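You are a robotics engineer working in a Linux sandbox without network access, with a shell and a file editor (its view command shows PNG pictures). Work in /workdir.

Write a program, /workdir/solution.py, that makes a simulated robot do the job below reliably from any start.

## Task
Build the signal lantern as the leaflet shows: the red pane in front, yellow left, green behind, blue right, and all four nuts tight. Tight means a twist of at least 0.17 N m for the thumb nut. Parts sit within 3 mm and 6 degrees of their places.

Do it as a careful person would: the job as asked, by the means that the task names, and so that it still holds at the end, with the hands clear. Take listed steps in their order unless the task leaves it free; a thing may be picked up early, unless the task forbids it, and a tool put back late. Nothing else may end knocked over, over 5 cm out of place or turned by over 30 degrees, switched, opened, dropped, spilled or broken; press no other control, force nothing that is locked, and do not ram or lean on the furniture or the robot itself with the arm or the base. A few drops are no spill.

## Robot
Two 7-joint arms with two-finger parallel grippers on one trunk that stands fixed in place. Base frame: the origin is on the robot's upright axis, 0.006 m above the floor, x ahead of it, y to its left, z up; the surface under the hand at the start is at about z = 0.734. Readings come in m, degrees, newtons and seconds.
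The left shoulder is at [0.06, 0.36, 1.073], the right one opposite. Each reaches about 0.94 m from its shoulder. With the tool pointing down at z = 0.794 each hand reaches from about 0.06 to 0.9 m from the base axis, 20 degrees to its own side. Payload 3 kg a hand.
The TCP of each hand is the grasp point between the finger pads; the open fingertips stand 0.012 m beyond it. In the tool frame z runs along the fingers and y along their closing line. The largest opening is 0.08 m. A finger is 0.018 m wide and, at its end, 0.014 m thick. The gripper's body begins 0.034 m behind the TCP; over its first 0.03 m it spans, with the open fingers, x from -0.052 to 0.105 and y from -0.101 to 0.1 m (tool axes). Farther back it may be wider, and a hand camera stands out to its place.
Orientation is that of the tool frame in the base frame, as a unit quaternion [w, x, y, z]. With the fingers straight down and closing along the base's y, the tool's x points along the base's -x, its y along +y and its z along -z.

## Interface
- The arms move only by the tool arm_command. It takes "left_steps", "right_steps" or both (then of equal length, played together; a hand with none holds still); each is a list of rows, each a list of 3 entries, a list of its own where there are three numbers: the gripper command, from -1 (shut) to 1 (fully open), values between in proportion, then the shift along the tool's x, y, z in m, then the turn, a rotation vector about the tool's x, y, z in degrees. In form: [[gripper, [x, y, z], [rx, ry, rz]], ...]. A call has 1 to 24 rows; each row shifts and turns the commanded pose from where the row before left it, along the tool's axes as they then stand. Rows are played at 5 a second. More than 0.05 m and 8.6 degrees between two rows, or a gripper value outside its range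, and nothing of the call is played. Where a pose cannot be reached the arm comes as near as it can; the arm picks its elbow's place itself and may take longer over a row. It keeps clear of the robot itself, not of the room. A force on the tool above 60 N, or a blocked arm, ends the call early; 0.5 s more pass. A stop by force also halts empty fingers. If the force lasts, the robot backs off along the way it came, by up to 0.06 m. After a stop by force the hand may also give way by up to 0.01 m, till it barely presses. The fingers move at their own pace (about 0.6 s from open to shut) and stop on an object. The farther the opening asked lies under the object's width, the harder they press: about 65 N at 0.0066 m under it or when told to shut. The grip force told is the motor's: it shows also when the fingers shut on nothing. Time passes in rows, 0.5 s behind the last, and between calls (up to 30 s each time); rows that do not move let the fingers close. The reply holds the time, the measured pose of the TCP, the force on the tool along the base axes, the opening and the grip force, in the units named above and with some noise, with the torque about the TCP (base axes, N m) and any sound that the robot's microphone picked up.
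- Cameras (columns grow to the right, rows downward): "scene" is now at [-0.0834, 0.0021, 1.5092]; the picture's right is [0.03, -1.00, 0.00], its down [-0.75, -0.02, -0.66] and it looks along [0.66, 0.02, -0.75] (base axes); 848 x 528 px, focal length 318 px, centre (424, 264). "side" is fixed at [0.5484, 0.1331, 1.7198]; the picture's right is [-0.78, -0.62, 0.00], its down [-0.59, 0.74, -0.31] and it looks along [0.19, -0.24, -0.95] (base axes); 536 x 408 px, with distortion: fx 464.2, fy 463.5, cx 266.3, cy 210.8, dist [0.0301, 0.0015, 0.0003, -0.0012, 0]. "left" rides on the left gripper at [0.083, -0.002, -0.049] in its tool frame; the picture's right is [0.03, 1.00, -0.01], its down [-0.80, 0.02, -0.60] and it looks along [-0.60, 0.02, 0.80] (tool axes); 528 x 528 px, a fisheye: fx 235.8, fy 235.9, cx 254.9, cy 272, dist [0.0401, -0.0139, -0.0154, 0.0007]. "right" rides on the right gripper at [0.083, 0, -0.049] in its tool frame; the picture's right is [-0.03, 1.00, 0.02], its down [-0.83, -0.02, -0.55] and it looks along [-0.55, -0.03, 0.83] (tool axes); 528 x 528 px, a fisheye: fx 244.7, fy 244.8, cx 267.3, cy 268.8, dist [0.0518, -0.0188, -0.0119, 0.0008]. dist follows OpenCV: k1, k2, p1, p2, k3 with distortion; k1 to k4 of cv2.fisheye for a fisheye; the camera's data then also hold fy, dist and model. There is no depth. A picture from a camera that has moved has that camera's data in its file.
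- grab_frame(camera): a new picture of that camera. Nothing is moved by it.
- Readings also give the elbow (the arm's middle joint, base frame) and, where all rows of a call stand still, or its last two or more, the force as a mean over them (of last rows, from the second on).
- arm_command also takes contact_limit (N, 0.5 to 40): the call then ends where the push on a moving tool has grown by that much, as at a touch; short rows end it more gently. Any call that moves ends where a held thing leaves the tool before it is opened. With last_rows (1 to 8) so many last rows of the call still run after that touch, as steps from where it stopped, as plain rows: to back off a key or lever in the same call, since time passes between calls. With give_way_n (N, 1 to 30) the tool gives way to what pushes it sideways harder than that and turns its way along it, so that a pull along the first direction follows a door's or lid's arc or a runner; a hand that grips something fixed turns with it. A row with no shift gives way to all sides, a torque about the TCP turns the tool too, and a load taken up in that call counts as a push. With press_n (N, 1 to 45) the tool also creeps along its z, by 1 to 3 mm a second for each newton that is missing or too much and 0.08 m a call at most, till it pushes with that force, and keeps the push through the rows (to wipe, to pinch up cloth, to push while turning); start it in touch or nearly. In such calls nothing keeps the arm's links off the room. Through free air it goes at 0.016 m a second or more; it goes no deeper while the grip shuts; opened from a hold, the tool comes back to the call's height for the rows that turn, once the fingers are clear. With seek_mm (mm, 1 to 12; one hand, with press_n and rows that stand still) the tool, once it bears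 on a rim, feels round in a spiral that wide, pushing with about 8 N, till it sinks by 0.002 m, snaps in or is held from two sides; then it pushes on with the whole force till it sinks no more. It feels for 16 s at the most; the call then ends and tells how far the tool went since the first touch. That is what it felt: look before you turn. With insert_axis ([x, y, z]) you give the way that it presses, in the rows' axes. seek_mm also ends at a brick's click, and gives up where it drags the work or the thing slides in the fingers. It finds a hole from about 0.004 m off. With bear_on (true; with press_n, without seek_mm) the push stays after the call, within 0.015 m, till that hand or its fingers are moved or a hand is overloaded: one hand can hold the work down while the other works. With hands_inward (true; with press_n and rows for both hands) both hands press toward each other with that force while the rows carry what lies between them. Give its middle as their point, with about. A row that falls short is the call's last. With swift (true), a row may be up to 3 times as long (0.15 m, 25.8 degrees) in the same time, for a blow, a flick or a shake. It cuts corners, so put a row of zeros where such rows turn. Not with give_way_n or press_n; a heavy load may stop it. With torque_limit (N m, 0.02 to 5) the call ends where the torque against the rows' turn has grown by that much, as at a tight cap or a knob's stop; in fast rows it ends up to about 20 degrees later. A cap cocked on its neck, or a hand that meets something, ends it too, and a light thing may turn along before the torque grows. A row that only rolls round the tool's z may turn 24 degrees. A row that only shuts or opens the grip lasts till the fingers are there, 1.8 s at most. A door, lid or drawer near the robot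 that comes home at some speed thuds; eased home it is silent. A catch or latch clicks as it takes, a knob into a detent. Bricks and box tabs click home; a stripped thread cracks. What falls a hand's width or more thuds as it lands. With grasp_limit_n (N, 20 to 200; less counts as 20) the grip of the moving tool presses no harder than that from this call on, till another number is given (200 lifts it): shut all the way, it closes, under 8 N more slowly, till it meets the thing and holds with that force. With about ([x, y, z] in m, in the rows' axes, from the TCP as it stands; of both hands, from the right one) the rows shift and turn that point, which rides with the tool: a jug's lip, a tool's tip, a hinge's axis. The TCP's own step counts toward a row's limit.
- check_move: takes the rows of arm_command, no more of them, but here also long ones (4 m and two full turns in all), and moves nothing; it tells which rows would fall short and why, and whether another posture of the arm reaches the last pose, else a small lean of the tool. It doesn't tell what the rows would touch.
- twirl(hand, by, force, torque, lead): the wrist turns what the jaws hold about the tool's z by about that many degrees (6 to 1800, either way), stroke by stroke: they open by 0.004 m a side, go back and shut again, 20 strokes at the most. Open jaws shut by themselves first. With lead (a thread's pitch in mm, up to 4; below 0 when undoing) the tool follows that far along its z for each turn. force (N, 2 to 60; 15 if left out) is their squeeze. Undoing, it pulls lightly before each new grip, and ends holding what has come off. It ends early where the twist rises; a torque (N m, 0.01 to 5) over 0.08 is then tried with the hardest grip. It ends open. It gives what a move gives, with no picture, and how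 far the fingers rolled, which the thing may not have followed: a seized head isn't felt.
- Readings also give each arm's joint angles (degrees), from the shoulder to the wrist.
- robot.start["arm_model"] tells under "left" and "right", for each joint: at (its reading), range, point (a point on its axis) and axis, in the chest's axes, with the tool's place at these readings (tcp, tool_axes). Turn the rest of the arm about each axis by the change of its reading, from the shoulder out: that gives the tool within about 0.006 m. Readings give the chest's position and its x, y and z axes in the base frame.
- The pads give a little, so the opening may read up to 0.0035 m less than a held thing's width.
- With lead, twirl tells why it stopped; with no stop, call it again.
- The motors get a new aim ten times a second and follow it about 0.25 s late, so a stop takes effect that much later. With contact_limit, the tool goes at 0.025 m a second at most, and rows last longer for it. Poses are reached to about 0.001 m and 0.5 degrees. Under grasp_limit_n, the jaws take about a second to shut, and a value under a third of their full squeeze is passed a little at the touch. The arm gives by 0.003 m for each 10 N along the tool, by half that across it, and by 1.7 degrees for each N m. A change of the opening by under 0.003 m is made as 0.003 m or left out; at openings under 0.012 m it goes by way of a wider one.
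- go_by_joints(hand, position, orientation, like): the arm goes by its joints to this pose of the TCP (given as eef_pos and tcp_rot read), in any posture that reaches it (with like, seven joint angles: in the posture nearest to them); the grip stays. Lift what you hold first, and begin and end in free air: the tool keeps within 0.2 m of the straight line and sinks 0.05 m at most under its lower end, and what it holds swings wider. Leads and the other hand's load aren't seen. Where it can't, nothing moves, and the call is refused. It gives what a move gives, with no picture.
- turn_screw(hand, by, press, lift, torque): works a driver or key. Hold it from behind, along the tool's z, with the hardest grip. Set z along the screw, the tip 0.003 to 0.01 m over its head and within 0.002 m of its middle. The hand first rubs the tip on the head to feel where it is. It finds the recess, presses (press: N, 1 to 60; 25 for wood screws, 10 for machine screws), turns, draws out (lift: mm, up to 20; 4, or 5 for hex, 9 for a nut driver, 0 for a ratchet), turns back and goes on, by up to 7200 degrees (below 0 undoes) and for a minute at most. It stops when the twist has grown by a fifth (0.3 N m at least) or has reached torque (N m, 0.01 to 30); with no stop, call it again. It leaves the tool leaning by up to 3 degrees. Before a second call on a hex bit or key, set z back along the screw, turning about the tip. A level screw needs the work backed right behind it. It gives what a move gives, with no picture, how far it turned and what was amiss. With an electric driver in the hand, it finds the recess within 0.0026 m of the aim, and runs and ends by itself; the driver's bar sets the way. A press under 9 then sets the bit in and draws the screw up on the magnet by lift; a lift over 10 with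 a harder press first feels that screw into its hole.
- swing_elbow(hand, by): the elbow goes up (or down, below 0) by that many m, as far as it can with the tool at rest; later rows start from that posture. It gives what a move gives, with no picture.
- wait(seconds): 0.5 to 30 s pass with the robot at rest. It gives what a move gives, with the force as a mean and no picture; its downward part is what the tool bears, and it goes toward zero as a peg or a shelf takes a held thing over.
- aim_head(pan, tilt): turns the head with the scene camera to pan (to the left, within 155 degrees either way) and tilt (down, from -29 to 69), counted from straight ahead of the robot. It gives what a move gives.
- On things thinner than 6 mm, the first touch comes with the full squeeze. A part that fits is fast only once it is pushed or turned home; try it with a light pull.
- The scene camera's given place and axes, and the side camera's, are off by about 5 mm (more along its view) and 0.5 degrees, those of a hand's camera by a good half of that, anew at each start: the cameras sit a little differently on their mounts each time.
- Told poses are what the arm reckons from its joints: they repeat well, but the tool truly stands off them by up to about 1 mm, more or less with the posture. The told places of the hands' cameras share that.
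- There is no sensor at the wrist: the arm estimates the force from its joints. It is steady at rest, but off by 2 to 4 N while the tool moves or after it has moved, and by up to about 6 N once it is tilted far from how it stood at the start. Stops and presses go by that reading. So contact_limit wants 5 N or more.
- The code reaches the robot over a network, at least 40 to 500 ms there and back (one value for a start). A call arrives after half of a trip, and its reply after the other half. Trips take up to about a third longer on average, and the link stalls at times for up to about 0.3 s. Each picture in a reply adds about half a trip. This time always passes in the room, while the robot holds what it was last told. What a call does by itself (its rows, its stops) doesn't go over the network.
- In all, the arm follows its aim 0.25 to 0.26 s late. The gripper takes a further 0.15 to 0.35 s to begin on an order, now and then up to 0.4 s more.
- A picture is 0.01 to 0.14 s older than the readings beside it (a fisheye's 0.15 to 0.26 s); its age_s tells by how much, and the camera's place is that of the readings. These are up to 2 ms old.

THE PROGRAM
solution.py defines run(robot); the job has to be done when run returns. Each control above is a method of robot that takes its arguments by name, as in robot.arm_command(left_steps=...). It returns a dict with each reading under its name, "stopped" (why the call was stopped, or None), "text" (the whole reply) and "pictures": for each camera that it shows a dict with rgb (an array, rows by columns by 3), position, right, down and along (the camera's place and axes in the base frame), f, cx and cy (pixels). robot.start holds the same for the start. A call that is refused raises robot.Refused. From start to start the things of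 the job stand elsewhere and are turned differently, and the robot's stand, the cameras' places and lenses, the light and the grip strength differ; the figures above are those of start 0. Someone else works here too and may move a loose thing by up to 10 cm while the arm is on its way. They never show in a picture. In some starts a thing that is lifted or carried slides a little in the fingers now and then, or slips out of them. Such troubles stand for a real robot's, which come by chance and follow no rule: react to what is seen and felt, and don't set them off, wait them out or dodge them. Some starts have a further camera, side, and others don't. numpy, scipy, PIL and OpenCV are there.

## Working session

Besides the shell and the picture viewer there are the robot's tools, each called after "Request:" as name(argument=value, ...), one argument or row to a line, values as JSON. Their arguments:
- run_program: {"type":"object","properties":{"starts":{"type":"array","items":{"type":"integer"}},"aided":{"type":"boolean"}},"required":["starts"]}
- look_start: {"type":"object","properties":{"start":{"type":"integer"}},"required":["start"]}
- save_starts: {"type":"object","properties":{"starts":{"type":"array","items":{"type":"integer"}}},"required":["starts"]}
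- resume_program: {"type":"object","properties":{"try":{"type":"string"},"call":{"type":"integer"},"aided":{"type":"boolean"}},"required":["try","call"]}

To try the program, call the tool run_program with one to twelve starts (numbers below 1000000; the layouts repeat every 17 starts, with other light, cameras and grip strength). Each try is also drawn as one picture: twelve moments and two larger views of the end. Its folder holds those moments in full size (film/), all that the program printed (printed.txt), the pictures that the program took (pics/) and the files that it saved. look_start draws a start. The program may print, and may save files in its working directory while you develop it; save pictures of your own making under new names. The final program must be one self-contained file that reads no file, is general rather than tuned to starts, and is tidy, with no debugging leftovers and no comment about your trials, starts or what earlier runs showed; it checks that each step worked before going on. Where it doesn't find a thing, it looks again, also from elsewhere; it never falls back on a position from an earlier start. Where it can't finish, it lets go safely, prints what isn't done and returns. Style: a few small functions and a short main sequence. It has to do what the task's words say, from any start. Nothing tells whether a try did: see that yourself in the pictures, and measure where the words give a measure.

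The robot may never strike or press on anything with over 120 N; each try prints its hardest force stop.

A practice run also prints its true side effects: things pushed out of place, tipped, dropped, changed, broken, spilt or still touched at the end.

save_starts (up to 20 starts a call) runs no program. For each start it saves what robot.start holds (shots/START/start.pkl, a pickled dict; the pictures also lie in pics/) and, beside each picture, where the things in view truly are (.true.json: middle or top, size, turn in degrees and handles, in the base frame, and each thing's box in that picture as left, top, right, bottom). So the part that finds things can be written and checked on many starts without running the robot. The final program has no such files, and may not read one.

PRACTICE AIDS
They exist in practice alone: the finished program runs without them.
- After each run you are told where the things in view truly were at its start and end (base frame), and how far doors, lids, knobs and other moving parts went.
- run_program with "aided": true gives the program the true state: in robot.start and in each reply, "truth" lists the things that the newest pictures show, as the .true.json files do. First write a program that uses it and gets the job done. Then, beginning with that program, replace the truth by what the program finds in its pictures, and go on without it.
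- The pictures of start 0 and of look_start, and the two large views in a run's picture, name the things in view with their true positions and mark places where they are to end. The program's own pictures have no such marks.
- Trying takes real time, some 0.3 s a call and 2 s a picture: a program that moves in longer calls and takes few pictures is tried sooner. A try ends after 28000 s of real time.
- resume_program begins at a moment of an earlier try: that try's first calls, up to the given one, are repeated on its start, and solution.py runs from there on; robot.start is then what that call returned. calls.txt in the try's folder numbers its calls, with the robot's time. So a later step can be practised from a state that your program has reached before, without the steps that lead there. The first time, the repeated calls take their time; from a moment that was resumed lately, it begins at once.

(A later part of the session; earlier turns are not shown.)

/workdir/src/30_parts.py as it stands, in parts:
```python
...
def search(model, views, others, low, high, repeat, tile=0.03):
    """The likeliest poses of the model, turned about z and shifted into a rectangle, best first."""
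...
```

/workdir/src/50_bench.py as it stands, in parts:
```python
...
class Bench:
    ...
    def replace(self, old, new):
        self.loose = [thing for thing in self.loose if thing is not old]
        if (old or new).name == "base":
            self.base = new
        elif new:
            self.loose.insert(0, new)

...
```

Request:
run_program(
  starts=[0,1,5,13],
  aided=true,
)

```text
start 0: the program ran to its end; ended at 2421 s after 1211 calls; force stops 0; side effects: none; picture: runs/016_start0/film.png
truly, at the start (base frame, m): lantern base middle [0.715, -0.035, 0.796], turned 87.0 degrees; lantern candle middle [0.651, 0.078, 0.76], turned 143.0 degrees; corner post middle [0.747, 0.229, 0.789], turned 95.0 degrees; corner post middle [0.752, 0.178, 0.789], turned 95.0 degrees; corner post middle [0.756, 0.127, 0.789], turned 95.0 degrees; corner post middle [0.761, 0.076, 0.789], turned -80.0 degrees; blue pane middle [0.833, -0.189, 0.788], turned 76.0 degrees; red pane middle [0.753, -0.28, 0.788], turned -104.0 degrees; green pane middle [0.779, -0.175, 0.788], turned 76.0 degrees; yellow pane middle [0.807, -0.294, 0.788], turned -104.0 degrees; lantern roof middle [0.457, -0.063, 0.769], turned -107.0 degrees; thumb nut middle [0.567, 0.112, 0.741], turned -94.0 degrees; thumb nut middle [0.633, 0.151, 0.741], turned -92.0 degrees; thumb nut middle [0.445, 0.053, 0.741], turned -103.0 degrees; thumb nut middle [0.689, 0.191, 0.741], turned -71.0 degrees; post rack middle [0.754, 0.153, 0.745], turned -85.0 degrees
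truly, at the end (base frame, m): lantern base middle [0.442, 0.206, 0.796], turned 73.0 degrees; lantern candle middle [0.442, 0.206, 0.775], turned 155.0 degrees; corner post middle [0.501, 0.237, 0.798], turned 73.0 degrees; corner post middle [0.411, 0.264, 0.798], turned 73.0 degrees; corner post middle [0.473, 0.148, 0.798], turned 73.0 degrees; corner post middle [0.384, 0.175, 0.798], turned -107.0 degrees; blue pane middle [0.455, 0.25, 0.797], turned 163.0 degrees; red pane middle [0.487, 0.193, 0.797], turned -107.0 degrees; green pane middle [0.398, 0.22, 0.797], turned 73.0 degrees; yellow pane middle [0.427, 0.162, 0.797], turned -17.0 degrees; lantern roof middle [0.441, 0.206, 0.882], turned -107.0 degrees; thumb nut middle [0.473, 0.147, 0.857], turned 120.0 degrees; thumb nut middle [0.384, 0.175, 0.857], turned 71.0 degrees; thumb nut middle [0.411, 0.264, 0.857], turned 119.0 degrees; thumb nut middle [0.5, 0.236, 0.857], turned 138.0 degrees
Trying again: the nut does not go into its place.
The lantern is built and its nuts are tight.

start 1: the program ran to its end; ended at 1894 s after 1045 calls; force stops 0; side effects: none; picture: runs/016_start1/film.png
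truly, at the start (base frame, m): lantern base middle [0.65, -0.043, 0.807], turned -120.0 degrees; lantern candle middle [0.777, 0.102, 0.77], turned -138.0 degrees; corner post middle [0.693, 0.243, 0.799], turned 85.0 degrees; corner post middle [0.689, 0.192, 0.799], turned 85.0 degrees; corner post middle [0.685, 0.14, 0.799], turned -100.0 degrees; corner post middle [0.681, 0.089, 0.799], turned 175.0 degrees; blue pane middle [0.741, -0.27, 0.798], turned 84.0 degrees; red pane middle [0.797, -0.276, 0.798], turned -96.0 degrees; green pane middle [0.785, -0.384, 0.798], turned -96.0 degrees; yellow pane middle [0.729, -0.378, 0.798], turned 84.0 degrees; lantern roof middle [0.598, -0.279, 0.78], turned 64.0 degrees; thumb nut middle [0.528, 0.101, 0.752], turned -64.0 degrees; thumb nut middle [0.52, 0.189, 0.752], turned -130.0 degrees; thumb nut middle [0.504, 0.048, 0.752], turned -70.0 degrees; thumb nut middle [0.606, 0.281, 0.752], turned -63.0 degrees; post rack middle [0.687, 0.166, 0.756], turned -95.0 degrees
truly, at the end (base frame, m): lantern base middle [0.618, -0.041, 0.807], turned -121.0 degrees; lantern candle middle [0.618, -0.041, 0.785], turned -94.0 degrees; corner post middle [0.682, -0.025, 0.809], turned 59.0 degrees; corner post middle [0.553, -0.056, 0.809], turned 59.0 degrees; corner post middle [0.602, 0.024, 0.809], turned -121.0 degrees; corner post middle [0.634, -0.105, 0.809], turned 149.0 degrees; blue pane middle [0.594, -0.08, 0.808], turned 149.0 degrees; red pane middle [0.578, -0.016, 0.808], turned -122.0 degrees; green pane middle [0.659, -0.065, 0.808], turned -122.0 degrees; yellow pane middle [0.643, -0.002, 0.808], turned 148.0 degrees; lantern roof middle [0.618, -0.041, 0.893], turned 59.0 degrees; thumb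 nut middle [0.602, 0.024, 0.868], turned 38.0 degrees; thumb nut middle [0.634, -0.105, 0.868], turned -39.0 degrees; thumb nut middle [0.682, -0.025, 0.868], turned -15.0 degrees; thumb nut middle [0.554, -0.056, 0.868], turned -43.0 degrees
The lantern is built and its nuts are tight.

start 5: the program ran to its end; ended at 1996 s after 1107 calls; force stops 0; side effects: none; picture: runs/016_start5/film.png
truly, at the start (base frame, m): lantern base middle [0.521, -0.169, 0.802], turned -41.0 degrees; lantern candle middle [0.565, -0.037, 0.765], turned -1.0 degrees; corner post middle [0.792, 0.117, 0.795], turned 168.0 degrees; corner post middle [0.778, 0.066, 0.795], turned 74.0 degrees; corner post middle [0.764, 0.016, 0.795], turned 74.0 degrees; corner post middle [0.75, -0.035, 0.795], turned -19.0 degrees; blue pane middle [0.609, -0.367, 0.794], turned -111.0 degrees; red pane middle [0.569, -0.47, 0.794], turned 69.0 degrees; green pane middle [0.663, -0.387, 0.794], turned -111.0 degrees; yellow pane middle [0.623, -0.491, 0.794], turned 69.0 degrees; lantern roof middle [0.749, -0.247, 0.775], turned -90.0 degrees; thumb nut middle [0.675, -0.058, 0.746], turned -120.0 degrees; thumb nut middle [0.618, 0.015, 0.746], turned -117.0 degrees; thumb nut middle [0.493, -0.048, 0.746], turned 61.0 degrees; thumb nut middle [0.652, 0.075, 0.746], turned -105.0 degrees; pane rack middle [0.616, -0.429, 0.751], turned -111.0 degrees
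truly, at the end (base frame, m): lantern base middle [0.462, -0.23, 0.802], turned -79.0 degrees; lantern candle middle [0.462, -0.23, 0.78], turned -51.0 degrees; corner post middle [0.406, -0.191, 0.804], turned 101.0 degrees; corner post middle [0.5, -0.174, 0.804], turned 11.0 degrees; corner post middle [0.518, -0.268, 0.804], turned 11.0 degrees; corner post middle [0.424, -0.285, 0.804], turned -79.0 degrees; blue pane middle [0.471, -0.276, 0.803], turned -170.0 degrees; red pane middle [0.415, -0.237, 0.803], turned 100.0 degrees; green pane middle [0.509, -0.22, 0.803], turned -79.0 degrees; yellow pane middle [0.454, -0.182, 0.803], turned 10.0 degrees; lantern roof middle [0.463, -0.23, 0.89], turned -80.0 degrees; thumb nut middle [0.406, -0.192, 0.864], turned -156.0 degrees; thumb nut middle [0.5, -0.174, 0.864], turned -112.0 degrees; thumb nut middle [0.539, 0.2, 0.746], turned 90.0 degrees; thumb nut middle [0.424, -0.286, 0.864], turned -157.0 degrees; pane rack middle [0.616, -0.429, 0.751], turned -111.0 degrees
Trying again: the lantern is no longer where it was.
Trying again: the lantern is no longer where it was.
Trying again: the lantern is no longer where it was.
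Trying again: the lantern is no longer where it was.
Not done: the lantern is no longer where it was. Still to be fitted: nut.

start 13: the program ran to its end; ended at 1828 s after 1025 calls; force stops 0; side effects: none; picture: runs/016_start13/film.png
truly, at the start (base frame, m): lantern base middle [0.773, -0.118, 0.806], turned -86.0 degrees; lantern candle middle [0.848, 0.082, 0.766], turned -170.0 degrees; corner post middle [0.732, 0.213, 0.798], turned -179.0 degrees; corner post middle [0.731, 0.157, 0.798], turned 89.0 degrees; corner post middle [0.73, 0.1, 0.798], turned 89.0 degrees; corner post middle [0.729, 0.044, 0.798], turned -85.0 degrees; blue pane middle [0.738, -0.441, 0.797], turned 80.0 degrees; red pane middle [0.697, -0.313, 0.797], turned 80.0 degrees; green pane middle [0.758, -0.324, 0.797], turned 80.0 degrees; yellow pane middle [0.677, -0.431, 0.797], turned 80.0 degrees; lantern roof middle [0.467, -0.167, 0.776], turned -165.0 degrees; thumb nut middle [0.582, 0.05, 0.745], turned -89.0 degrees; thumb nut middle [0.488, 0.017, 0.745], turned -113.0 degrees; thumb nut middle [0.483, 0.109, 0.745], turned -75.0 degrees; thumb nut middle [0.58, 0.199, 0.745], turned -130.0 degrees; post rack middle [0.73, 0.128, 0.75], turned -91.0 degrees
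truly, at the end (base frame, m): lantern base middle [0.607, -0.048, 0.806], turned -90.0 degrees; lantern candle middle [0.607, -0.049, 0.782], turned -78.0 degrees; corner post middle [0.555, 0.003, 0.808], turned -179.0 degrees; corner post middle [0.659, -0.099, 0.808], turned 90.0 degrees; corner post middle [0.556, -0.1, 0.808], turned 90.0 degrees; corner post middle [0.659, 0.004, 0.808], turned -179.0 degrees; blue pane middle [0.609, -0.1, 0.807], turned 0.0 degrees; red pane middle [0.556, -0.049, 0.807], turned 90.0 degrees; green pane middle [0.659, -0.048, 0.807], turned 90.0 degrees; yellow pane middle [0.606, 0.004, 0.807], turned 0.0 degrees; lantern roof middle [0.607, -0.047, 0.9], turned -89.0 degrees; thumb nut middle [0.659, -0.03, 0.873], turned -97.0 degrees; thumb nut middle [0.555, 0.003, 0.873], turned 143.0 degrees; thumb nut middle [0.659, -0.099, 0.873], turned -147.0 degrees; thumb nut middle [0.556, -0.1, 0.873], turned 138.0 degrees
Trying again: the nut is not on its stud.
Trying again: the nut is not on its stud.
Trying again: the nut is not on its stud.
Trying again: the nut is not on its stud.
Not done: the nut is not on its stud. Still to be fitted: .
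```

```bash
cd /workdir && ls -la --time-style=full-iso runs/016_start*/calls.txt runs/016_start*/v00[0-1]*.pkl | awk '{print $7,$9}' | head -40; for s in 0 1 5 13; do echo "== $s"; grep -E "TROUBLE|tighten|twists|\] tight |site|set down" runs/016_start$s/log.txt | cut -c1-230; done
```

```text
00:00:00.000000000 runs/016_start0/calls.txt
21:17:49.865859323 runs/016_start0/v0003.pkl
21:17:51.898024852 runs/016_start0/v0005.pkl
21:17:56.470626711 runs/016_start0/v0008.pkl
21:17:58.745392657 runs/016_start0/v0010.pkl
21:18:12.191775920 runs/016_start0/v0012.pkl
21:18:15.309457625 runs/016_start0/v0014.pkl
21:18:18.044590709 runs/016_start0/v0016.pkl
21:18:20.711778595 runs/016_start0/v0018.pkl
00:00:00.000000000 runs/016_start1/calls.txt
21:17:49.286959741 runs/016_start1/v0003.pkl
21:17:51.233965851 runs/016_start1/v0005.pkl
21:17:55.375305397 runs/016_start1/v0008.pkl
21:17:57.157805592 runs/016_start1/v0010.pkl
21:18:10.284591057 runs/016_start1/v0012.pkl
21:18:13.190723728 runs/016_start1/v0014.pkl
21:18:15.865225449 runs/016_start1/v0016.pkl
21:18:18.288657518 runs/016_start1/v0018.pkl
00:00:00.000000000 runs/016_start13/calls.txt
21:17:48.601271166 runs/016_start13/v0003.pkl
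21:17:50.595124262 runs/016_start13/v0005.pkl
21:17:54.714113315 runs/016_start13/v0008.pkl
21:17:56.602993927 runs/016_start13/v0010.pkl
21:18:12.353472090 runs/016_start13/v0012.pkl
21:18:15.228152829 runs/016_start13/v0014.pkl
21:18:18.069957896 runs/016_start13/v0016.pkl
21:18:20.407461933 runs/016_start13/v0018.pkl
00:00:00.000000000 runs/016_start5/calls.txt
21:17:48.695666171 runs/016_start5/v0003.pkl
21:17:50.728591935 runs/016_start5/v0005.pkl
21:17:54.886031518 runs/016_start5/v0008.pkl
21:17:56.642612067 runs/016_start5/v0010.pkl
21:18:14.746838398 runs/016_start5/v0012.pkl
21:18:17.384590738 runs/016_start5/v0014.pkl
21:18:19.897898002 runs/016_start5/v0016.pkl
21:18:22.191894033 runs/016_start5/v0018.pkl
== 0
[27] site [0.44  0.2   0.735] [ 0.715 -0.035  0.735]
[41] set down base [ 1.271  0.645 -0.3  ]
[414] tighten left 45 90 14.868
[542] twists [-0.08 -0.01  0.04 -0.12  0.11  0.09 -0.01  0.17 -0.2  -0.19 -0.18 -0.13  0.32  0.15 -0.15  0.38  0.11 -0.08  0.12  0.54  0.27  0.46]
[542] tight 25
[584] tighten right 45 90 36.8161
[709] twists [ 0.07  0.05 -0.03  0.27  0.06  0.14  0.15  0.26  0.29  0.12  0.24  0.08  0.2   0.3   0.24  0.52  0.43  0.46]
[709] tight 25
[747] tighten right 45 90 -61.6248
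[868] twists [0.1  0.2  0.16 0.01 0.09 0.22 0.15 0.19 0.33 0.21 0.03 0.3  0.39 0.4  0.27 0.37 0.55]
[868] tight 25
[929] TROUBLE the nut does not go into its place
[992] tighten left 45 90 -88.6448
[1041] twists [-0.04 -0.06  0.02 -0.04  0.   -0.06 -0.11 -0.08 -0.05 -0.1  -0.11 -0.01  0.01  0.   -0.02 -0.04 -0.11 -0.15 -0.14 -0.09 -0.14 -0.07]
[1130] twists [-0.04 -0.07 -0.04 -0.02  0.01  0.04 -0.02  0.04  0.1   0.1   0.    0.02 -0.01 -0.04 -0.14 -0.12 -0.13 -0.1  -0.06 -0.04 -0.1  -0.09]
[1146] twists [0.1  0.33 0.45 0.16 0.26 0.36 0.41 0.25 0.32 0.56]
[1146] tight 27
[1149] tighten left 45 90 2.2411
[1167] twists [0.39 0.47 0.51 0.51]
[1167] tight 0
[1170] tighten right 45 90 24.9252
[1188] twists [0.41 0.3  0.33 0.35 0.46 0.47]
[1188] tight 0
[1191] tighten right 45 90 -73.1898
[1203] twists [0.5  0.29 0.47 0.55]
[1203] tight 0
== 1
[27] site [ 0.62  -0.04   0.745] [ 0.649 -0.043  0.745]
[40] set down base [ 0.687 -0.9   -0.1  ]
[437] tighten left 45 90 1.8433
[540] twists [0.14 0.25 0.32 0.32 0.48 0.62]
[540] tight 23
[575] tighten right 45 90 35.9968
[684] twists [ 0.15 -0.02  0.22 -0.07  0.04  0.05  0.21  0.17  0.15  0.19  0.24  0.11  0.29  0.28  0.15  0.32  0.2   0.21  0.48  0.54  0.31]
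[684] tight 23
[711] tighten right 45 90 -61.9754
[815] twists [0.17 0.31 0.29 0.11 0.28 0.17 0.18 0.15 0.44 0.19 0.51 0.42]
[815] tight 23
[869] tighten left 45 90 -89.4382
[966] twists [0.41 0.46 0.42 0.52]
[966] tight 23
[969] tighten left 45 90 0.756
[985] twists [0.61 0.52 0.62]
[985] tight 0
[988] tighten right 45 90 35.4542
[1005] twists [0.15 0.28 0.4  0.36 0.56]
[1005] tight 0
[1008] tighten right 45 90 -62.2504
[1037] twists [ 0.2   0.22  0.37  0.34  0.2   0.26  0.25  0.21  0.17 -0.08  0.13  0.2   0.29  0.31  0.34  0.38  0.65]
[1037] tight 0
== 5
[27] site [ 0.47  -0.19   0.739] [ 0.521 -0.169  0.739]
[41] set down base [ 0.436 -0.633 -0.299]
[444] tighten left 45 90 10.1887
[490] twists [-0.01 -0.05 -0.03  0.01  0.   -0.01  0.05  0.15  0.08  0.06  0.03  0.03  0.    0.07  0.02  0.02  0.03  0.04  0.03  0.01 -0.06 -0.01]
[595] twists [0.05 0.   0.17 0.06 0.08 0.1  0.14 0.14 0.1  0.14 0.13 0.17 0.13 0.13 0.13 0.02 0.07 0.04 0.2  0.18 0.19 0.21]
[611] twists [0.35 0.37 0.5  0.41]
[611] tight 29
[643] tighten right 45 90 34.779
[762] twists [-0.13 -0.09 -0.08 -0.06 -0.06 -0.11 -0.07 -0.08 -0.04 -0.06 -0.08 -0.08 -0.08 -0.02 -0.06 -0.13 -0.13 -0.08 -0.08 -0.11 -0.11 -0.11]
[793] twists [0.18 0.17 0.09 0.16 0.25 0.21 0.25 0.21 0.34 0.22 0.22 0.28 0.1  0.31 0.33 0.23 0.27 0.25 0.28 0.31 0.42 0.37]
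[793] tight 28
[852] tighten right 45 90 -67.3282
[969] twists [-0.08 -0.09 -0.1  -0.13 -0.15 -0.18 -0.19 -0.14 -0.12 -0.08 -0.11 -0.11 -0.09 -0.12 -0.11 -0.08 -0.09 -0.1  -0.08 -0.03  0.04  0.03]
[1000] twists [0.15 0.15 0.27 0.26 0.13 0.37 0.37 0.22 0.22 0.33 0.3  0.28 0.35 0.38 0.15 0.35 0.12 0.37 0.13 0.3  0.17 0.33]
[1020] twists [0.18 0.24 0.36 0.39 0.37 0.28 0.28 0.16 0.21 0.43 0.21 0.24 0.54 0.51]
[1020] tight 30
[1037] TROUBLE the lantern is no longer where it was
[1052] TROUBLE the lantern is no longer where it was
[1067] TROUBLE the lantern is no longer where it was
[1082] TROUBLE the lantern is no longer where it was
[1097] TROUBLE the lantern is no longer where it was
[1102] set down nut [ 0.566 -0.128  1.503]
== 13
[27] site [ 0.61 -0.05  0.74] [ 0.772 -0.118  0.74 ]
[40] set down base [-0.138  0.16  -0.501]
[405] tighten right 45 90 -23.8292
[470] twists [ 0.02  0.12  0.26  0.11  0.04  0.06 -0.17  0.01  0.08  0.    0.    0.13  0.13  0.04  0.    0.    0.06  0.12  0.1   0.01  0.12  0.06]
[525] twists [ 0.06  0.16  0.09  0.2   0.21  0.11  0.16  0.11  0.13  0.05  0.08 -0.01  0.06  0.06 -0.09  0.13  0.1   0.11  0.17  0.11  0.31  0.08]
[567] twists [0.32 0.37 0.3  0.39 0.26 0.16 0.32 0.11 0.22 0.09 0.31 0.5  0.52 0.58]
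[567] tight 24
[616] tighten right 45 90 67.9057
[723] twists [0.02 0.08 0.1  0.23 0.16 0.29 0.31 0.26 0.21 0.16 0.07 0.24 0.21 0.14 0.26 0.33 0.21 0.44 0.4  0.45]
[723] tight 21
[761] tighten left 45 90 37.735
[850] twists [0.35 0.57 0.56 0.1 ]
[850] tight 21
[901] tighten left 45 90 -58.2693
[914] TROUBLE the nut is not on its stud
[928] tighten left 45 90 -58.097
[942] TROUBLE the nut is not on its stud
[956] tighten left 45 90 -58.2672
[968] TROUBLE the nut is not on its stud
[982] tighten left 45 90 -58.3871
[993] TROUBLE the nut is not on its stud
[1007] tighten left 45 90 -58.5448
[1019] TROUBLE the nut is not on its stud
```

```bash
cd /workdir && for s in 0 1; do ls -la --time-style=full-iso runs/016_start$s/v*.pkl | awk '{print substr($7,1,8),substr($9,length($9)-7,4)}' | awk 'NR%14==1' | tr '\n' ';'; echo; done; grep -E "sight|  base |tighten|TROUBLE|spot base|cand base" runs/016_start5/log.txt | awk -F'[][]' '$2>430' | sed -E 's/ +/ /g' | cut -c1-200 | head -70
```

```text
21:17:49 0003;21:21:20 0049;21:23:31 0119;21:25:56 0182;21:28:27 0249;21:31:26 0316;21:38:55 0373;21:44:40 0451;21:56:41 0587;22:05:35 0747;22:13:43 0892;22:17:21 0943;22:19:59 0994;
21:17:49 0003;21:21:14 0049;21:22:50 0101;21:24:56 0165;21:27:13 0234;21:29:48 0297;21:31:57 0355;21:39:57 0421;21:51:25 0557;21:58:52 0701;22:05:42 0835;22:10:27 0935;
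[436] sight [-0.11 -0.02 0.07 -0.02 -0.13 -0.06 0.09 0.28 -0.03 0.01 -0.88 0.9 -0.92] 0.84 [0.92 0.59 0.51 0.96 0. 0. 0. 0.75 0. 0.82 0. 0.56 1. 0.88]
[436] base vs truth [-0.2 1.7 0.2] yaw -41.9/-42.0 tilt 0.0/0 | held vs truth [-0.5 -1.3 1. ] yaw 3.5/-112.0 tilt 0.2/3
[444] sight [ 0. 0. 0. 0. 0. 0. 2.24 -4.3 0. 2.27 -0.08 0.83 -0.86] 0.82 [0.52 0.93 0. 0. 0. 0.72 0. 0.81 0. 0.53 0.93 0.87]
[444] base vs truth [1. 1.4 0.2] yaw -39.6/-40.0 tilt 0.0/0 | held None
[444] tighten left 45 90 10.1887
[448] sight [ 0. 0. 0. 0. 0. 0. -0.59 -1.28 0.31 -0.09 0.47 -0.13 0.08] 0.78 [0.99 0.82 0. 0.74 0.92 0.75 0.68 0. 0. 0.76 0.74 0.69]
[448] base vs truth [0.4 0.1 0.5] yaw -39.7/-40.0 tilt 0.0/0 | held None
[505] sight [ 0. 0. 0. 0. 0. 0. 0.08 0.4 0.41 -0.2 0.73 0.06 0.48] 0.81 [1. 0.83 0. 0.71 0.96 0.75 0.74 0. 0. 0.81 0.8 0.68]
[505] base vs truth [ 0.5 -0.5 0.9] yaw -39.9/-40.0 tilt 0.0/0 | held None
[535] sight [ 0. 0. 0. 0. 0. 0. -0.4 0.1 0.19 -0.18 0.48 -0.05 0.62] 0.81 [0.97 0.83 0. 0.73 0.98 0.76 0.71 0. 0. 0.7 0.84 0.66]
[535] base vs truth [ 0.1 -0.4 1.1] yaw -40.1/-40.0 tilt 0.0/0 | held None
[565] sight [ 0. 0. 0. 0. 0. 0. -0.18 0.29 -0.1 -0.12 0.56 -0.07 0.54] 0.82 [1. 0.83 0. 0.73 0.97 0.78 0.74 0. 0. 0.79 0.83 0.64]
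[565] base vs truth [ 0.9 -0.1 1. ] yaw -40.2/-40.0 tilt 0.0/0 | held None
[628] sight [ 0.23 -0.09 -0.17 0.07 0.18 -0.12 -0.44 1.95 -0.35 -1.38 0.73 0.71 0.5 ] 0.78 [1. 0.47 0.68 0.81 0. 0.73 0. 0.76 0. 0. 0. 0.55 0.98 0.7 ]
[628] base vs truth [1.5 0.8 0.7] yaw -41.6/-41.0 tilt 0.0/0 | held vs truth [0.6 0.5 1.4] yaw -40.0/-146.0 tilt 2.7/1
[631] sight [-0.14 0.04 0.1 0.08 -0.18 0.09 0.36 -0.67 0.31 -0.01 1.14 0.39 0.65] 0.77 [0.92 0.51 0.87 0.82 0. 0.74 0. 0.76 0. 0. 0. 0.59 0.98 0.67]
[631] base vs truth [1.9 0.2 1. ] yaw -41.6/-41.0 tilt 0.0/0 | held vs truth [1. 0.4 1.2] yaw -41.7/-147.0 tilt 0.4/2
[643] sight [ 0. 0. 0. 0. 0. 0. 0.14 -0.65 -0.12 0.23 1.18 0.34 0.42] 0.8 [0.31 0.78 0. 0.73 0. 0.76 0. 0. 0. 0.76 0.94 0.67]
[643] base vs truth [1. 0.5 0.9] yaw -41.4/-41.0 tilt 0.0/0 | held None
[643] tighten right 45 90 34.779
[647] sight [ 0. 0. 0. 0. 0. 0. -1.06 0.15 -0.53 0.58 -0.97 0.28 -0.87] 0.88 [0.97 0.98 0.98 0. 0. 0.96 0. 0.82 0.75 0.7 0.88 0.91]
[647] base vs truth [-0.1 0.7 0.3] yaw -40.8/-41.0 tilt 0.0/0 | held None
[676] sight [ 0. 0. 0. 0. 0. 0. 0.38 0.32 -0.66 0.24 -1.06 0.47 -1.32] 0.84 [0.94 0.95 0.94 0. 0. 0.98 0. 0.8 0.86 0.69 0.64 0.91]
[676] base vs truth [ 0.3 -0. -0.3] yaw -40.5/-41.0 tilt 0.0/0 | held None
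[703] sight [ 0. 0. 0. 0. 0. 0. 0.1 0.42 -0.18 -0.02 -1.4 0.48 -1.63] 0.83 [0.96 0.98 0.95 0. 0. 0.98 0. 0.82 0.84 0.74 0.52 0.88]
[703] base vs truth [-0.6 0.4 -0.5] yaw -40.6/-41.0 tilt 0.0/0 | held None
[730] sight [ 0. 0. 0. 0. 0. 0. 0.59 0.18 -0.02 0.04 -1.15 0.43 -1.69] 0.84 [0.96 0.99 0.98 0. 0. 0.98 0. 0.83 0.86 0.74 0.55 0.9 ]
[730] base vs truth [ 0. 0.6 -0.5] yaw -40.5/-41.0 tilt 0.0/0 | held None
[811] sight [ 0.43 0.07 -0.27 0.02 -0.11 0.06 0.83 0.42 0.86 -0.55 -0.54 0.67 -0.9 ] 0.84 [0.83 0.24 0.73 0.99 0.94 0. 0.74 0.92 0. 0.83 0. 0.73 0.88 0.88]
[811] base vs truth [0.8 1. 0.3] yaw -41.1/-41.0 tilt 0.0/0 | held vs truth [-1.4 -1.9 1.1] yaw -10.7/-131.0 tilt 2.7/0
[814] sight [-0.24 0.04 0.15 -0.05 -0.17 0.03 -0.42 -0.46 -0.18 -0.01 -0.91 0.37 -0.85] 0.85 [0.98 0.71 0.72 0.96 0.99 0. 0.76 0.96 0. 0.83 0. 0.7 0.9 0.9 ]
[814] base vs truth [0.4 0.5 0.1] yaw -41.1/-41.0 tilt 0.0/0 | held vs truth [-1.7 -1.7 1.1] yaw -10.9/-131.0 tilt 0.1/3
[823] sight [-0.03 -0.03 0.02 0.03 -0.06 -0.02 0.11 0. 0.09 0. -0.85 0.43 -0.63] 0.84 [0.96 0.59 0.7 0.93 0.97 0. 0.78 0.94 0. 0.82 0. 0.72 0.89 0.87]
[823] base vs truth [0.5 0.5 0.2] yaw -41.1/-41.0 tilt 0.0/0 | held vs truth [-1.4 -1.5 1.5] yaw -10.9/-131.0 tilt 0.1/3
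[828] sight [-0.23 -0.06 0.14 -0.01 -0.15 -0.07 0.18 0.1 0.04 -0.02 -0.59 0.41 -0.81] 0.85 [0.98 0.45 0.71 0.95 0.97 0. 0.78 0.95 0. 0.83 0. 0.71 0.89 0.89]
[828] base vs truth [0.7 0.6 0.3] yaw -41.1/-41.0 tilt 0.0/0 | held vs truth [-1.7 -1.7 0.8] yaw -10.7/-131.0 tilt 0.0/3
[834] sight [-0.22 0.05 0.14 -0.05 -0.15 0.02 -0.05 0.12 -0.15 0.05 -0.74 0.56 -0.81] 0.85 [0.94 0.52 0.73 0.94 0.98 0. 0.77 0.96 0. 0.83 0. 0.72 0.9 0.87]
[834] base vs truth [0.7 0.7 0.1] yaw -41.0/-41.0 tilt 0.0/0 | held vs truth [-1.5 -1.1 0.9] yaw -11.3/-131.0 tilt 0.3/3
[840] sight [-0.23 -0.02 0.16 0.03 -0.41 -0.01 -0.74 0.01 0.04 -0.14 -0.77 0.48 -0.82] 0.86 [0.95 0.61 0.77 0.99 0.97 0. 0.77 0.96 0. 0.83 0. 0.69 0.9 0.89]
[840] base vs truth [0.9 0.8 0.2] yaw -41.2/-41.0 tilt 0.0/0 | held vs truth [-1.3 -1.2 1. ] yaw -11.0/-131.0 tilt 2.3/0
[844] sight [-0.76 -0.09 0.46 0.02 -0.38 -0.06 -0.02 -0.18 0.03 0.04 -0.87 0.45 -0.62] 0.85 [0.95 0.97 0.72 0.97 0.97 0. 0.75 0.95 0. 0.83 0. 0.7 0.92 0.89]
[844] base vs truth [0.9 0.6 0.2] yaw -41.2/-41.0 tilt 0.0/0 | held vs truth [-0.5 -0.7 0.3] yaw -10.9/-131.0 tilt 0.7/3
[852] sight [ 0. 0. 0. 0. 0. 0. 0.4 0.08 0.05 -0.34 -0.6 0.46 -0.71] 0.85 [0.73 0.94 0.94 0. 0.77 0.95 0. 0.83 0. 0.68 0.91 0.87]
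[852] base vs truth [0.3 0.7 0.2] yaw -41.5/-41.0 tilt 0.0/0 | held None
[852] tighten right 45 90 -67.3282
[855] sight [ 0. 0. 0. 0. 0. 0. -0.22 0.24 0.02 0.03 -0.73 0.57 -0.79] 0.86 [0.77 0.98 0.98 0. 0.78 0.94 0. 0.83 0. 0.7 0.89 0.89]
[855] base vs truth [0.1 0.9 0.3] yaw -41.5/-41.0 tilt 0.0/0 | held None
[887] sight [ 0. 0. 0. 0. 0. 0. -0.09 -0.61 -0.1 -0.45 -0.74 0.43 -0.6 ] 0.85 [0.75 0.99 0.97 0. 0.77 0.94 0. 0.82 0. 0.69 0.88 0.9 ]
[887] base vs truth [-0. 0.3 0.2] yaw -41.9/-42.0 tilt 0.0/0 | held None
[914] sight [ 0. 0. 0. 0. 0. 0. -0.01 -0.22 -0.07 -0.06 -0.81 0.49 -0.68] 0.86 [0.83 1. 0.99 0. 0.77 0.98 0. 0.83 0. 0.7 0.85 0.87]
[914] base vs truth [-0. 0.1 0.1] yaw -42.0/-42.0 tilt 0.0/0 | held None
[941] sight [ 0. 0. 0. 0. 0. 0. 0.18 -0.28 0.05 -0.09 -0.64 0.35 -0.65] 0.86 [0.83 1. 0.98 0. 0.78 0.98 0. 0.82 0. 0.69 0.85 0.88]
[941] base vs truth [ 0.1 -0.2 0.1] yaw -42.1/-42.0 tilt 0.0/0 | held None
[1037] sight [ 0.11 0.06 -0.06 0.08 -0.09 -0.02 3.21 -2.92 -0.05 -1.09 -0.68 0.47 0.13] 0.1 [0.9 0.13 0. 0.14 0. 0. 0. 0.47 0. 0. 0.01 0.32 0.06 0.05]
[1037] base vs truth [14.4 37.9 0.1] yaw -43.2/-79.0 tilt 0.0/0 | held vs truth [1.2 0.8 1. ] yaw -41.6/19.0 tilt 3.5/0
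[1037] TROUBLE the lantern is no longer where it was
[1048] spot base 0.2283 [-0.971 2.572 0. ] vs truth [13.4 40.4 0.1] yaw -46.0/-79.0 tilt 0.0/0
[1052] sight [ 0.06 0.02 -0.04 0.06 0.07 -0.03 0.1 -0.38 -0.02 0.67 -0.04 0.09 0.12] 0.16 [0.82 0.2 0. 0.15 0. 0. 0. 0.46 0. 0. 0. 0.47 0. 0.03]
[1052] base vs truth [14.5 37.5 0.1] yaw -42.5/-79.0 tilt 0.0/0 | held vs truth [-1.2 0.7 1. ] yaw 47.1/107.0 tilt 0.3/4
[1052] TROUBLE the lantern is no longer where it was
[1063] spot base 0.1702 [-0.954 -4.31 -0. ] vs truth [13.5 33.2 0.1] yaw -42.9/-79.0 tilt 0.0/0
[1067] sight [-0.02 0. 0.02 0.01 -0.03 -0.01 0.36 -0.58 -0.04 -0.02 -0.19 0.19 0.16] 0.17 [0.82 0.16 0. 0.15 0. 0. 0. 0.47 0. 0. 0. 0.51 0. 0.04]
[1067] base vs truth [14.8 36.9 0. ] yaw -42.5/-79.0 tilt 0.0/0 | held vs truth [-0.3 0.4 0.8] yaw 47.3/107.0 tilt 0.4/4
[1067] TROUBLE the lantern is no longer where it was
[1078] spot base 0.2783 [-3.708 -5.106 0. ] vs truth [11.1 31.8 0. ] yaw -45.4/-79.0 tilt 0.0/0
[1082] sight [-0.05 -0.03 0.03 0.03 -0.04 -0.05 0.08 -0.41 -0. 0.53 -0.05 0.11 0.02] 0.16 [0.82 0.32 0. 0.17 0. 0. 0. 0.45 0. 0. 0. 0.49 0.01 0.03]
[1082] base vs truth [14.9 36.5 0. ] yaw -42.0/-79.0 tilt 0.0/0 | held vs truth [-0.4 0.9 1.4] yaw 47.4/107.0 tilt 0.3/4
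[1082] TROUBLE the lantern is no longer where it was
[1093] spot base 0.2431 [ 0.751 2.288 -0. ] vs truth [15.6 38.8 0. ] yaw -42.5/-79.0 tilt 0.0/0
[1097] sight [-0.32 0.06 0.2 0.01 -0.23 0.07 -0.36 -0.84 -0.03 0.44 -0.03 0.18 0.11] 0.17 [0.82 0.33 0. 0.15 0. 0. 0. 0.46 0. 0. 0. 0.52 0.01 0.04]
```

```bash
cd /workdir && cat > dev/strokes.py <<'EOF'
import sys,re
for run in sys.argv[1:]:
    print('==',run); out=[]
    for l in open(f'/workdir/runs/{run}/log.txt'):
        if 'tighten' in l:
            if out: print(' '.join(out))
            out=[l.split()[0]]
        elif 'torque_limit' in l:
            T=re.search(r'T \[([^\]]*)\]',l).group(1).split(); F=re.search(r'F \[([^\]]*)\]',l).group(1).split(); m=re.search(r' w (\S+) (\S+) (.*)',l)
            out.append('%d%s'%(round(float(T[2])*100),'!' if m.group(3).strip() else ''))
        elif 'twists' in l: out.append('<chk>')
    print(' '.join(out))
EOF
python3 dev/strokes.py 016_start0 016_start1 016_start5 016_start13; awk -F'[][]' '$2>=505 && $2<=545' runs/016_start0/log.txt | sed -E 's/ +/ /g' | cut -c1-260; grep -h "torque_limit" runs/016_start1/log.txt | grep -v " [0-9.]* $" | head -2
```

```text
== 016_start0
[414] -19 -15 -6 -4 -6 9 -18 -11 -17 -20 -13 0 -13 -10 -10 -13 -10 -8 -17 -8 -9 0 -17 -5 -1 <chk>
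[584] -2 6 -11 -1 9 10 4 4 10 8 -4 5 6 -7 1 1 1 0 6 9 11 -2 16 -2 -12! <chk>
[747] 4 3 1 11 3 3 -4 5 9 1 1 1 11 -2 -8 2 -1 -12 2 15 3 5 4 7 20 <chk>
[992] -8 -3 -18 -7 -8 1! <chk> -6 6 -3 -18 -6 -2 -7 -2 -3 -5 -7 -8 -7 -5 -6 -1 -7 -5 <chk> 4! <chk>
[1149] <chk>
[1170] <chk>
[1191] <chk>
== 016_start1
[437] 22 13 7 0 19 22 12 17 28 3 11 12 18 22 8 11 16 8 18 11 3 8 -18! <chk>
[575] -14 -8 -2 1 -8 -11 -6 -3 -6 -11 -13 -14 -7 -18 -15 -13 -1 -23 -13 -10 -13 -4 -23! <chk>
[711] 0 3 -21 -5 -27 -19 -7 -12 -8 -19 -21 -10 -10 -14 -3 -17 -3 -12 -23 -21 0 -8 -30! <chk>
[869] 26 18 8 10 21 13 6 15 18 16 17 16 17 6 12 15 18 17 13 13 19 14 9! <chk>
[969] <chk>
[988] <chk>
[1008] <chk>
== 016_start5
[444] -4 -8 13! <chk> 1 -5 11 5 6 -5 0 19 2 4 2 -4 -18 6 -3 -9 13 3 3 -4 21 <chk> -7 1 -28! <chk>
[643] -2 -9 -13 -2 -4 -9 1 -8 1 -9 -10 -5 -6 -8 -7 -8 -8 -10 -12 -6 1 -6 -11 -11 2 <chk> -4 -26! <chk>
[852] -8 -9 -7 1 -9 -8 -5 -6 -2 -7 -7 -9 -11 -10 -2 -3 1 3 -9 -10 -15 -16 -10 -10 -7 <chk> -8 6! <chk> -46! <chk>
== 016_start13
[405] 6 -7 7 4 21 13 -7 9! <chk> -2 17 8 10 18 8 4! <chk> -9 5 15 6 10 3 3! <chk>
[616] 8 8 5 18 13 10 -19 -5 4 21 11 1 5 4 8 13 3 9 1 13 11! <chk>
[761] -11 -7 -12 -1 -16 -23 3 -15 1 -6 -9 -9 -16 -16 -13 -4 -6 -10 -8 -19 -27! <chk>
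[901]
[928]
[956]
[982]
[1007]
[506] . arm_command left {'grasp_limit_n': 40} p [392.6 250.3 864.3] F [-0.5 -0.3 0.4] T [ 0.09 0.02 -0.04] w 0.0214 34.8 
[507] . arm_command left {'torque_limit': 0.3} p [392.9 250.5 864.1] F [-2.3 -0.4 2.3] T [ 0.05 -0.21 -0.17] w 0.0214 34.8 
[509] . arm_command left {'grasp_limit_n': 40} p [392.5 250.1 864. ] F [0.1 0.2 1. ] T [ 0.13 0. -0.23] w 0.0207 38.9 
[510] . arm_command left {'torque_limit': 0.3} p [392.8 250.7 863.9] F [ 0.2 -0.9 0. ] T [ 0.29 -0.21 -0.05] w 0.0207 38.4 
[513] sight [ 0. 0. 0. 0. 0. 0. -0.91 0.01 0.13 0.47 0.41 -0.35 0.28] 0.76 [0.97 1. 0.77 0.61 0. 0.35 0.99 0. 0. 0. 0.59 0.91]
[513] base vs truth [-0.2 0.3 0.5] yaw 88.2/88.0 tilt 0.0/0 | held None
[516] . arm_command left {'grasp_limit_n': 40} p [392.6 250.2 863.7] F [-0.7 -0.9 0.7] T [ 0.14 -0.06 -0.01] w 0.0214 35.1 
[517] . arm_command left {'torque_limit': 0.3} p [392.8 250.4 863.5] F [-0.5 -0.1 0.5] T [-0.02 -0.19 -0.01] w 0.0214 34.9 
[519] . arm_command left {'grasp_limit_n': 40} p [391.4 250.4 863.9] F [ 1.8 -0.9 -0.2] T [ 0. 0.32 -0.25] w 0.0207 38.5 
[520] . arm_command left {'grasp_limit_n': 200} p [391.4 250.4 863.9] F [-1.8 -0.6 2.1] T [ 0.24 -0.09 -0.31] w 0.0205 63.6 
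[542] twists [-0.08 -0.01 0.04 -0.12 0.11 0.09 -0.01 0.17 -0.2 -0.19 -0.18 -0.13 0.32 0.15 -0.15 0.38 0.11 -0.08 0.12 0.54 0.27 0.46]
[542] tight 25
[544] . arm_command left {'contact_limit': 10} p [391.2 249.8 889.1] F [-0.5 0. -1.2] T [ 0.03 -0.02 -0.05] w 0.0294 0.1 
[545] plan nut [1.4 1.4 1.5] False
[545] take nut left -4 0.0 0.2294
[531]    . arm_command left {'torque_limit': 0.3} p [602.2  23.6 874.7] F [-0.3  1.5  0.8] T [ 0.    0.14 -0.18] w 0.0216 35.0 stopped in row 6 (left hand): the torque grew by the amount asked; the commanded pose is now the measured one
[660]    . arm_command right {'torque_limit': 0.3} p [ 636.2 -104.8  875.4] F [-0.4  1.8  3. ] T [-0.28  0.27 -0.23] w 0.0209 37.4 stopped in row 5 (right hand): the torque grew by the amount asked; the commanded pose is now the measured one
```

```bash
cd /workdir && cat > dev/ins.py <<'EOF'
import sys,re
# compact per-part summary
for run in sys.argv[1:]:
    print('==',run); out=[]
    for l in open(f'/workdir/runs/{run}/log.txt'):
        l=re.sub(r' +',' ',l.strip()).replace('[ ','[').replace(' ]',']'); w=l.split(); n=w[0]
        if len(w)<2: continue
        num=lambda s:[float(x) for x in s.split()]
        B=re.findall(r'\[([^\]]*)\]',l)[1:]
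        if w[1]=='take':
            if out: print(' '.join(out))
            out=[n,w[2],w[3][0],'p%d'%float(w[5])]
        elif w[1]=='spot': out.append('s%.2f'%float(w[3]))
        elif w[1]=='slide':
            d=num(B[0]); r=num(B[1]); m=(d[0]**2+d[2]**2)**.5
            out.append('|%.2f'%float(w[2])+('>%.2f'%float(w[3]) if w[2]!=w[3] else '')+('(%.1f,%.1f,%.0f°)'%(d[0],d[2],r[1]) if m>1.5 or abs(r[1])>2.5 else ''))
        elif w[1]=='home?':
            z=num(B[0])[2]; t='h%.1f'%z
            if not out or out[-1]!=t: out.append(t)
        elif w[1]=='fitted?': out.append('F%.2f/%s'%(float(w[3]),B[1][:4]))
        elif w[1]=='TROUBLE': out.append('TROUBLE('+' '.join(w[2:])+')')
        elif 'seek_mm' in l: out.append('SEEK')
        elif w[1]=='set': out.append('SETDOWN')
    print(' '.join(out))
EOF
python3 dev/ins.py 016_start0 016_start1 016_start5 016_start13 | cut -c1-330; grep -h -o -E " w [0-9.]+ [0-9.-]+ .+" runs/016*/log.txt | sed -E 's/ w [0-9.]+ [0-9.-]+ //; s/row [0-9]+//; s/left|right//g' | sort | uniq -c | sort -rn | cut -c1-250
```

```text
== 016_start0
[27] base r p0 s0.88 SETDOWN s0.90
[47] candle r p0 s0.98 |0.87 |0.81 h1.5 F0.89/1.
[82] post l p0 s0.96 |0.96 |0.97 h0.6 F0.95/1.
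[117] post l p0 s0.95 |0.87 |0.87 h0.8 F0.78/1.
[146] post l p0 s0.94 |0.98 |0.95 h0.5 F0.96/1.
[180] post l p0 s0.90 |0.82 |0.81 h0.8 F0.79/1.
[217] yellow r p0 s0.82 |0.87 |0.85 h0.3 F0.57/1.
[247] green r p0 s0.86 |0.84 |0.87 h1.4 F0.71/1.
[278] red r p0 s0.85 |0.92 |0.92 h0.4 F0.96/1.
[314] blue r p0 s1.00 |0.97 |0.99 h0.5 F0.97/1.
[343] roof r p0 s0.90 |0.89 |0.81 h0.3 F0.83/0.93
[371] nut r p0 s0.89 |0.90(1.6,-0.9,-3°) |0.70 h4.4 |0.69>0.72 h4.5 h4.1 |0.81 h1.6 F0.80/1.
[545] nut l p0 s0.96 |0.87(1.5,-0.8,-3°) |0.85 h1.9 |0.72>0.75(-1.6,0.9,-3°) h1.3 F0.83/0.83
[712] nut l p0 s0.95 |0.82(1.9,-0.9,-3°) |0.78 h1.1 F0.84/1.
[871] nut l p0 s0.97 |0.84(1.1,-0.7,-3°) |0.89 h2.9 |0.91 h2.9 |0.86 h2.4 |0.93(1.2,-0.4,-3°) h2.8 SEEK h3.0 |0.90 h2.6 |0.89 h2.9 SEEK h3.0 TROUBLE(the nut does not go into its place) s0.43 |0.96 |0.96 h2.1 |0.90 h2.4 |0.95 h2.0 |0.82 h2.5 SEEK h2.5 |0.83(0.5,2.4,-2°) h0.6 F0.83/0.83
== 016_start1
[27] base l p0 s0.84 SETDOWN s0.88
[46] candle l p0 s0.99 |0.72 |0.74 h4.4 |0.52>0.53(-1.3,0.1,3°) h4.4 |0.76 h3.3 |0.49>0.54(2.2,0.1,-2°) h3.0 SEEK h2.0 |0.76 h8.9 |0.67 h9.2 SEEK h1.4 F0.90/1.
[109] post r p0 s0.83 |0.93(-1.7,0.9,1°) |0.93(-1.7,0.7,1°) h0.4 F0.93/1.
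[148] post l p0 s0.91 |0.95 |0.94 h0.1 F0.91/1.
[182] post l p0 s0.87 |0.91(-1.8,0.0,0°) |0.91 h0.4 F0.86/1.
[217] post l p0 s0.80 |0.85 |0.82 h0.8 F0.78/1.
[249] yellow r p0 s0.74
[252] yellow r p0 s0.79 |0.74(4.5,1.1,-0°) |0.71 h0.6 F0.66/1.
[281] green r p0 s0.86 |0.98 |0.97(-1.5,0.6,0°) h-0.5 F0.50/1.
[310] red r p0 s0.89 |0.98 |0.94(1.4,0.9,0°) h0.1 F0.91/1.
[341] blue r p0 s1.00 |0.98 |0.98 h0.4 F0.89/1.
[372] roof r p0 s0.92 |0.77>0.78 |0.80 h0.8 F0.85/0.86
[404] nut r p0 s0.92 |0.83(1.6,-1.3,-3°) |0.74>0.75 h3.7 |0.74 h3.3 h0.8 F0.94/1.
[543] nut r p0 s0.97 |0.97(2.1,-0.8,-3°) |0.97 h0.9 F0.91/1.
[687] nut l p0 s0.96 |0.87(1.0,-0.7,-3°) |0.82 h1.2 F0.87/1.
[818] nut l p0 s0.94 |0.76>0.77(0.8,-0.4,-5°) |0.89 h4.4 |0.86 h4.2 h1.7 |0.92 h1.8 |0.87 h1.5 F0.91/1.
== 016_start5
[27] base r p0 s0.85 SETDOWN s0.92
[47] candle r p0 s0.97 |0.89 |0.89 h1.2 F0.92/1.
[85] post r p0 s0.83 |0.91 |0.90 h-0.1 F0.92/1.
[118] post l p0 s0.86 |0.98 |0.97 h0.3 F0.92/1.
[151] post l p0 s0.77 |0.94 |0.92 h0.0 F0.85/1.
[182] post l p0 s0.93 |0.86 |0.91 h0.1 F0.81/1.
[210] yellow r p0 s0.86 |0.85 |0.84 h0.5 F0.68/1.
[245] green r p0 s0.36 |0.76 |0.77 h0.7 F0.88/1.
[277] red r p0 s0.99 |0.86 |0.95 h0.6 F0.68/0.8
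[308] blue r p0 s0.84 |0.97 |0.95 h1.0 F0.69/0.8
[340] roof r p0 s0.95 |0.77 |0.73 h-0.0 F0.69/0.6
[373] nut r p0 s0.97 |0.89(1.9,0.1,-3°) |0.86 h2.4 |0.78 h2.5 |0.87 h4.3 |0.83 h4.4 SEEK h2.1 |0.89(0.9,-0.3,-3°) h5.0 |0.84 h4.6 SEEK h1.7 F0.88/1.
[614] nut l p0 s0.83 |0.88(2.8,-0.8,-3°) |0.81 h1.5 F0.82/0.83
[796] nut r p0 s0.97 |0.73(1.3,-1.0,-3°) |0.91 h5.0 |0.92 h5.1 h5.0 |0.90 h6.1 |0.86 h5.6 SEEK h2.1 |0.89 h5.6 |0.90 h5.0 SEEK h1.6 F0.89/1.
[1023] nut l p8 s0.84 |0.77(1.6,-1.2,-4°) TROUBLE(the lantern is no longer where it was) s0.23 |0.80 TROUBLE(the lantern is no longer where it was) s0.17 |0.80 TROUBLE(the lantern is no longer where it was) s0.28 |0.81 TROUBLE(the lantern is no longer where it was) s0.24 |0.79>0.80 TROUBLE(the lantern is no longer where it was) 
== 016_start13
[27] base r p0 s0.93 SETDOWN s0.90
[46] candle l p16 s0.73 |0.70>0.74(1.6,1.3,-4°) |0.81 h1.4 F0.91/1.
[78] post l p0 s0.91 |0.68>0.69(-0.6,1.7,-1°) |0.60>0.65 h0.4 F0.83/1.
[113] post l p0 s0.91 |0.79 |0.82(1.9,-0.8,-1°) h-0.0 F0.86/1.
[145] post l p0 s0.92 |0.84(-0.8,1.6,-0°) |0.86 h0.1 F0.87/1.
[178] post l p0 s0.95 |0.86(-0.8,1.7,0°) |0.88 h-0.3 F0.83/1.
[210] yellow r p0 s0.82 |0.81(0.6,1.9,-0°) |0.79 h-0.2 F0.57/0.66
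[238] green r p0 s0.48 |0.81(0.7,1.3,1°) |0.80 h107.4 |0.75>0.75 h106.5 h106.2 |0.77 h-0.5 F0.74/1.
[286] red r p0 s0.96 |0.88 |0.88 h1.2 F0.66/1.
[316] blue r p0 s0.95 |0.97(2.2,1.8,-0°) |0.97 h0.0 F0.63/0.83
[347] roof r p0 s0.83 |0.86 |0.75 h0.3 F0.85/0.93
[374] nut r p0 s0.91 |0.89(1.7,0.2,-3°) |0.85 h-0.1 F0.83/0.91
[570] nut l p0 s0.92 |0.81 |0.79 h4.5 |0.73>0.73 h3.7 h4.0 |0.73>0.75 h0.9 F0.88/1.
[726] nut l p16 s0.96 |0.50>0.51(2.4,0.4,-5°) |0.56(-1.5,0.4,0°) h1.0 F0.85/1.
[853] nut l p24 s0.95 |0.39>0.65(1.1,1.7,16°) |0.58>0.60(-3.0,2.0,2°) h2.6 |0.70>0.74(-3.1,2.0,1°) h2.6 |0.54>0.55(0.7,-1.2,-3°) h4.9 |0.72>0.73 h4.4 SEEK h-5.1 F0.16/0.25 TROUBLE(the nut is not on its stud) s0.34 TROUBLE(the nut is not on its stud) s0.34 TROUBLE(the nut is not on its stud) s0.36 TROUBLE(the nut is not on its st
     79 stopped in  ( hand): TOUCH
     17 stopped in  ( hand): the torque grew by the amount asked; the commanded pose is now the measured one
      1 the  tool went since the first touch: [0.0085, 0.0038, -0.0002]
      1 the  tool went since the first touch: [0.0039, -0.0062, 0.0]
      1 the  tool went since the first touch: [0.0, -0.022, -0.0067] | stopped in  ( hand): it sank and bears again, or is held from two sides; the commanded pose is now the measured one
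      1 the  tool went since the first touch: [-0.0067, 0.0042, 0.0]
      1 the  tool went since the first touch: [-0.0023, 0.0015, -0.0009]
      1 the  tool went since the first touch: [-0.0023, -0.0021, -0.0035] | stopped in  ( hand): it sank and bears again, or is held from two sides; the commanded pose is now the measured one
      1 the  tool went since the first touch: [-0.0021, -0.002, -0.0035] | stopped in  ( hand): it sank and bears again, or is held from two sides; the commanded pose is now the measured one
      1 the  tool went since the first touch: [-0.0012, 0.0, -0.0024]
      1 the  tool went since the first touch: [-0.0006, -0.0045, -0.0026]
      1 the  tool went since the first touch: [-0.0003, 0.0009, -0.0077]
      1  hand out of reach, approached as far as the arm can:  (row 7: the arm is stretched; short by 0.002 m and 6.0 degrees)
```

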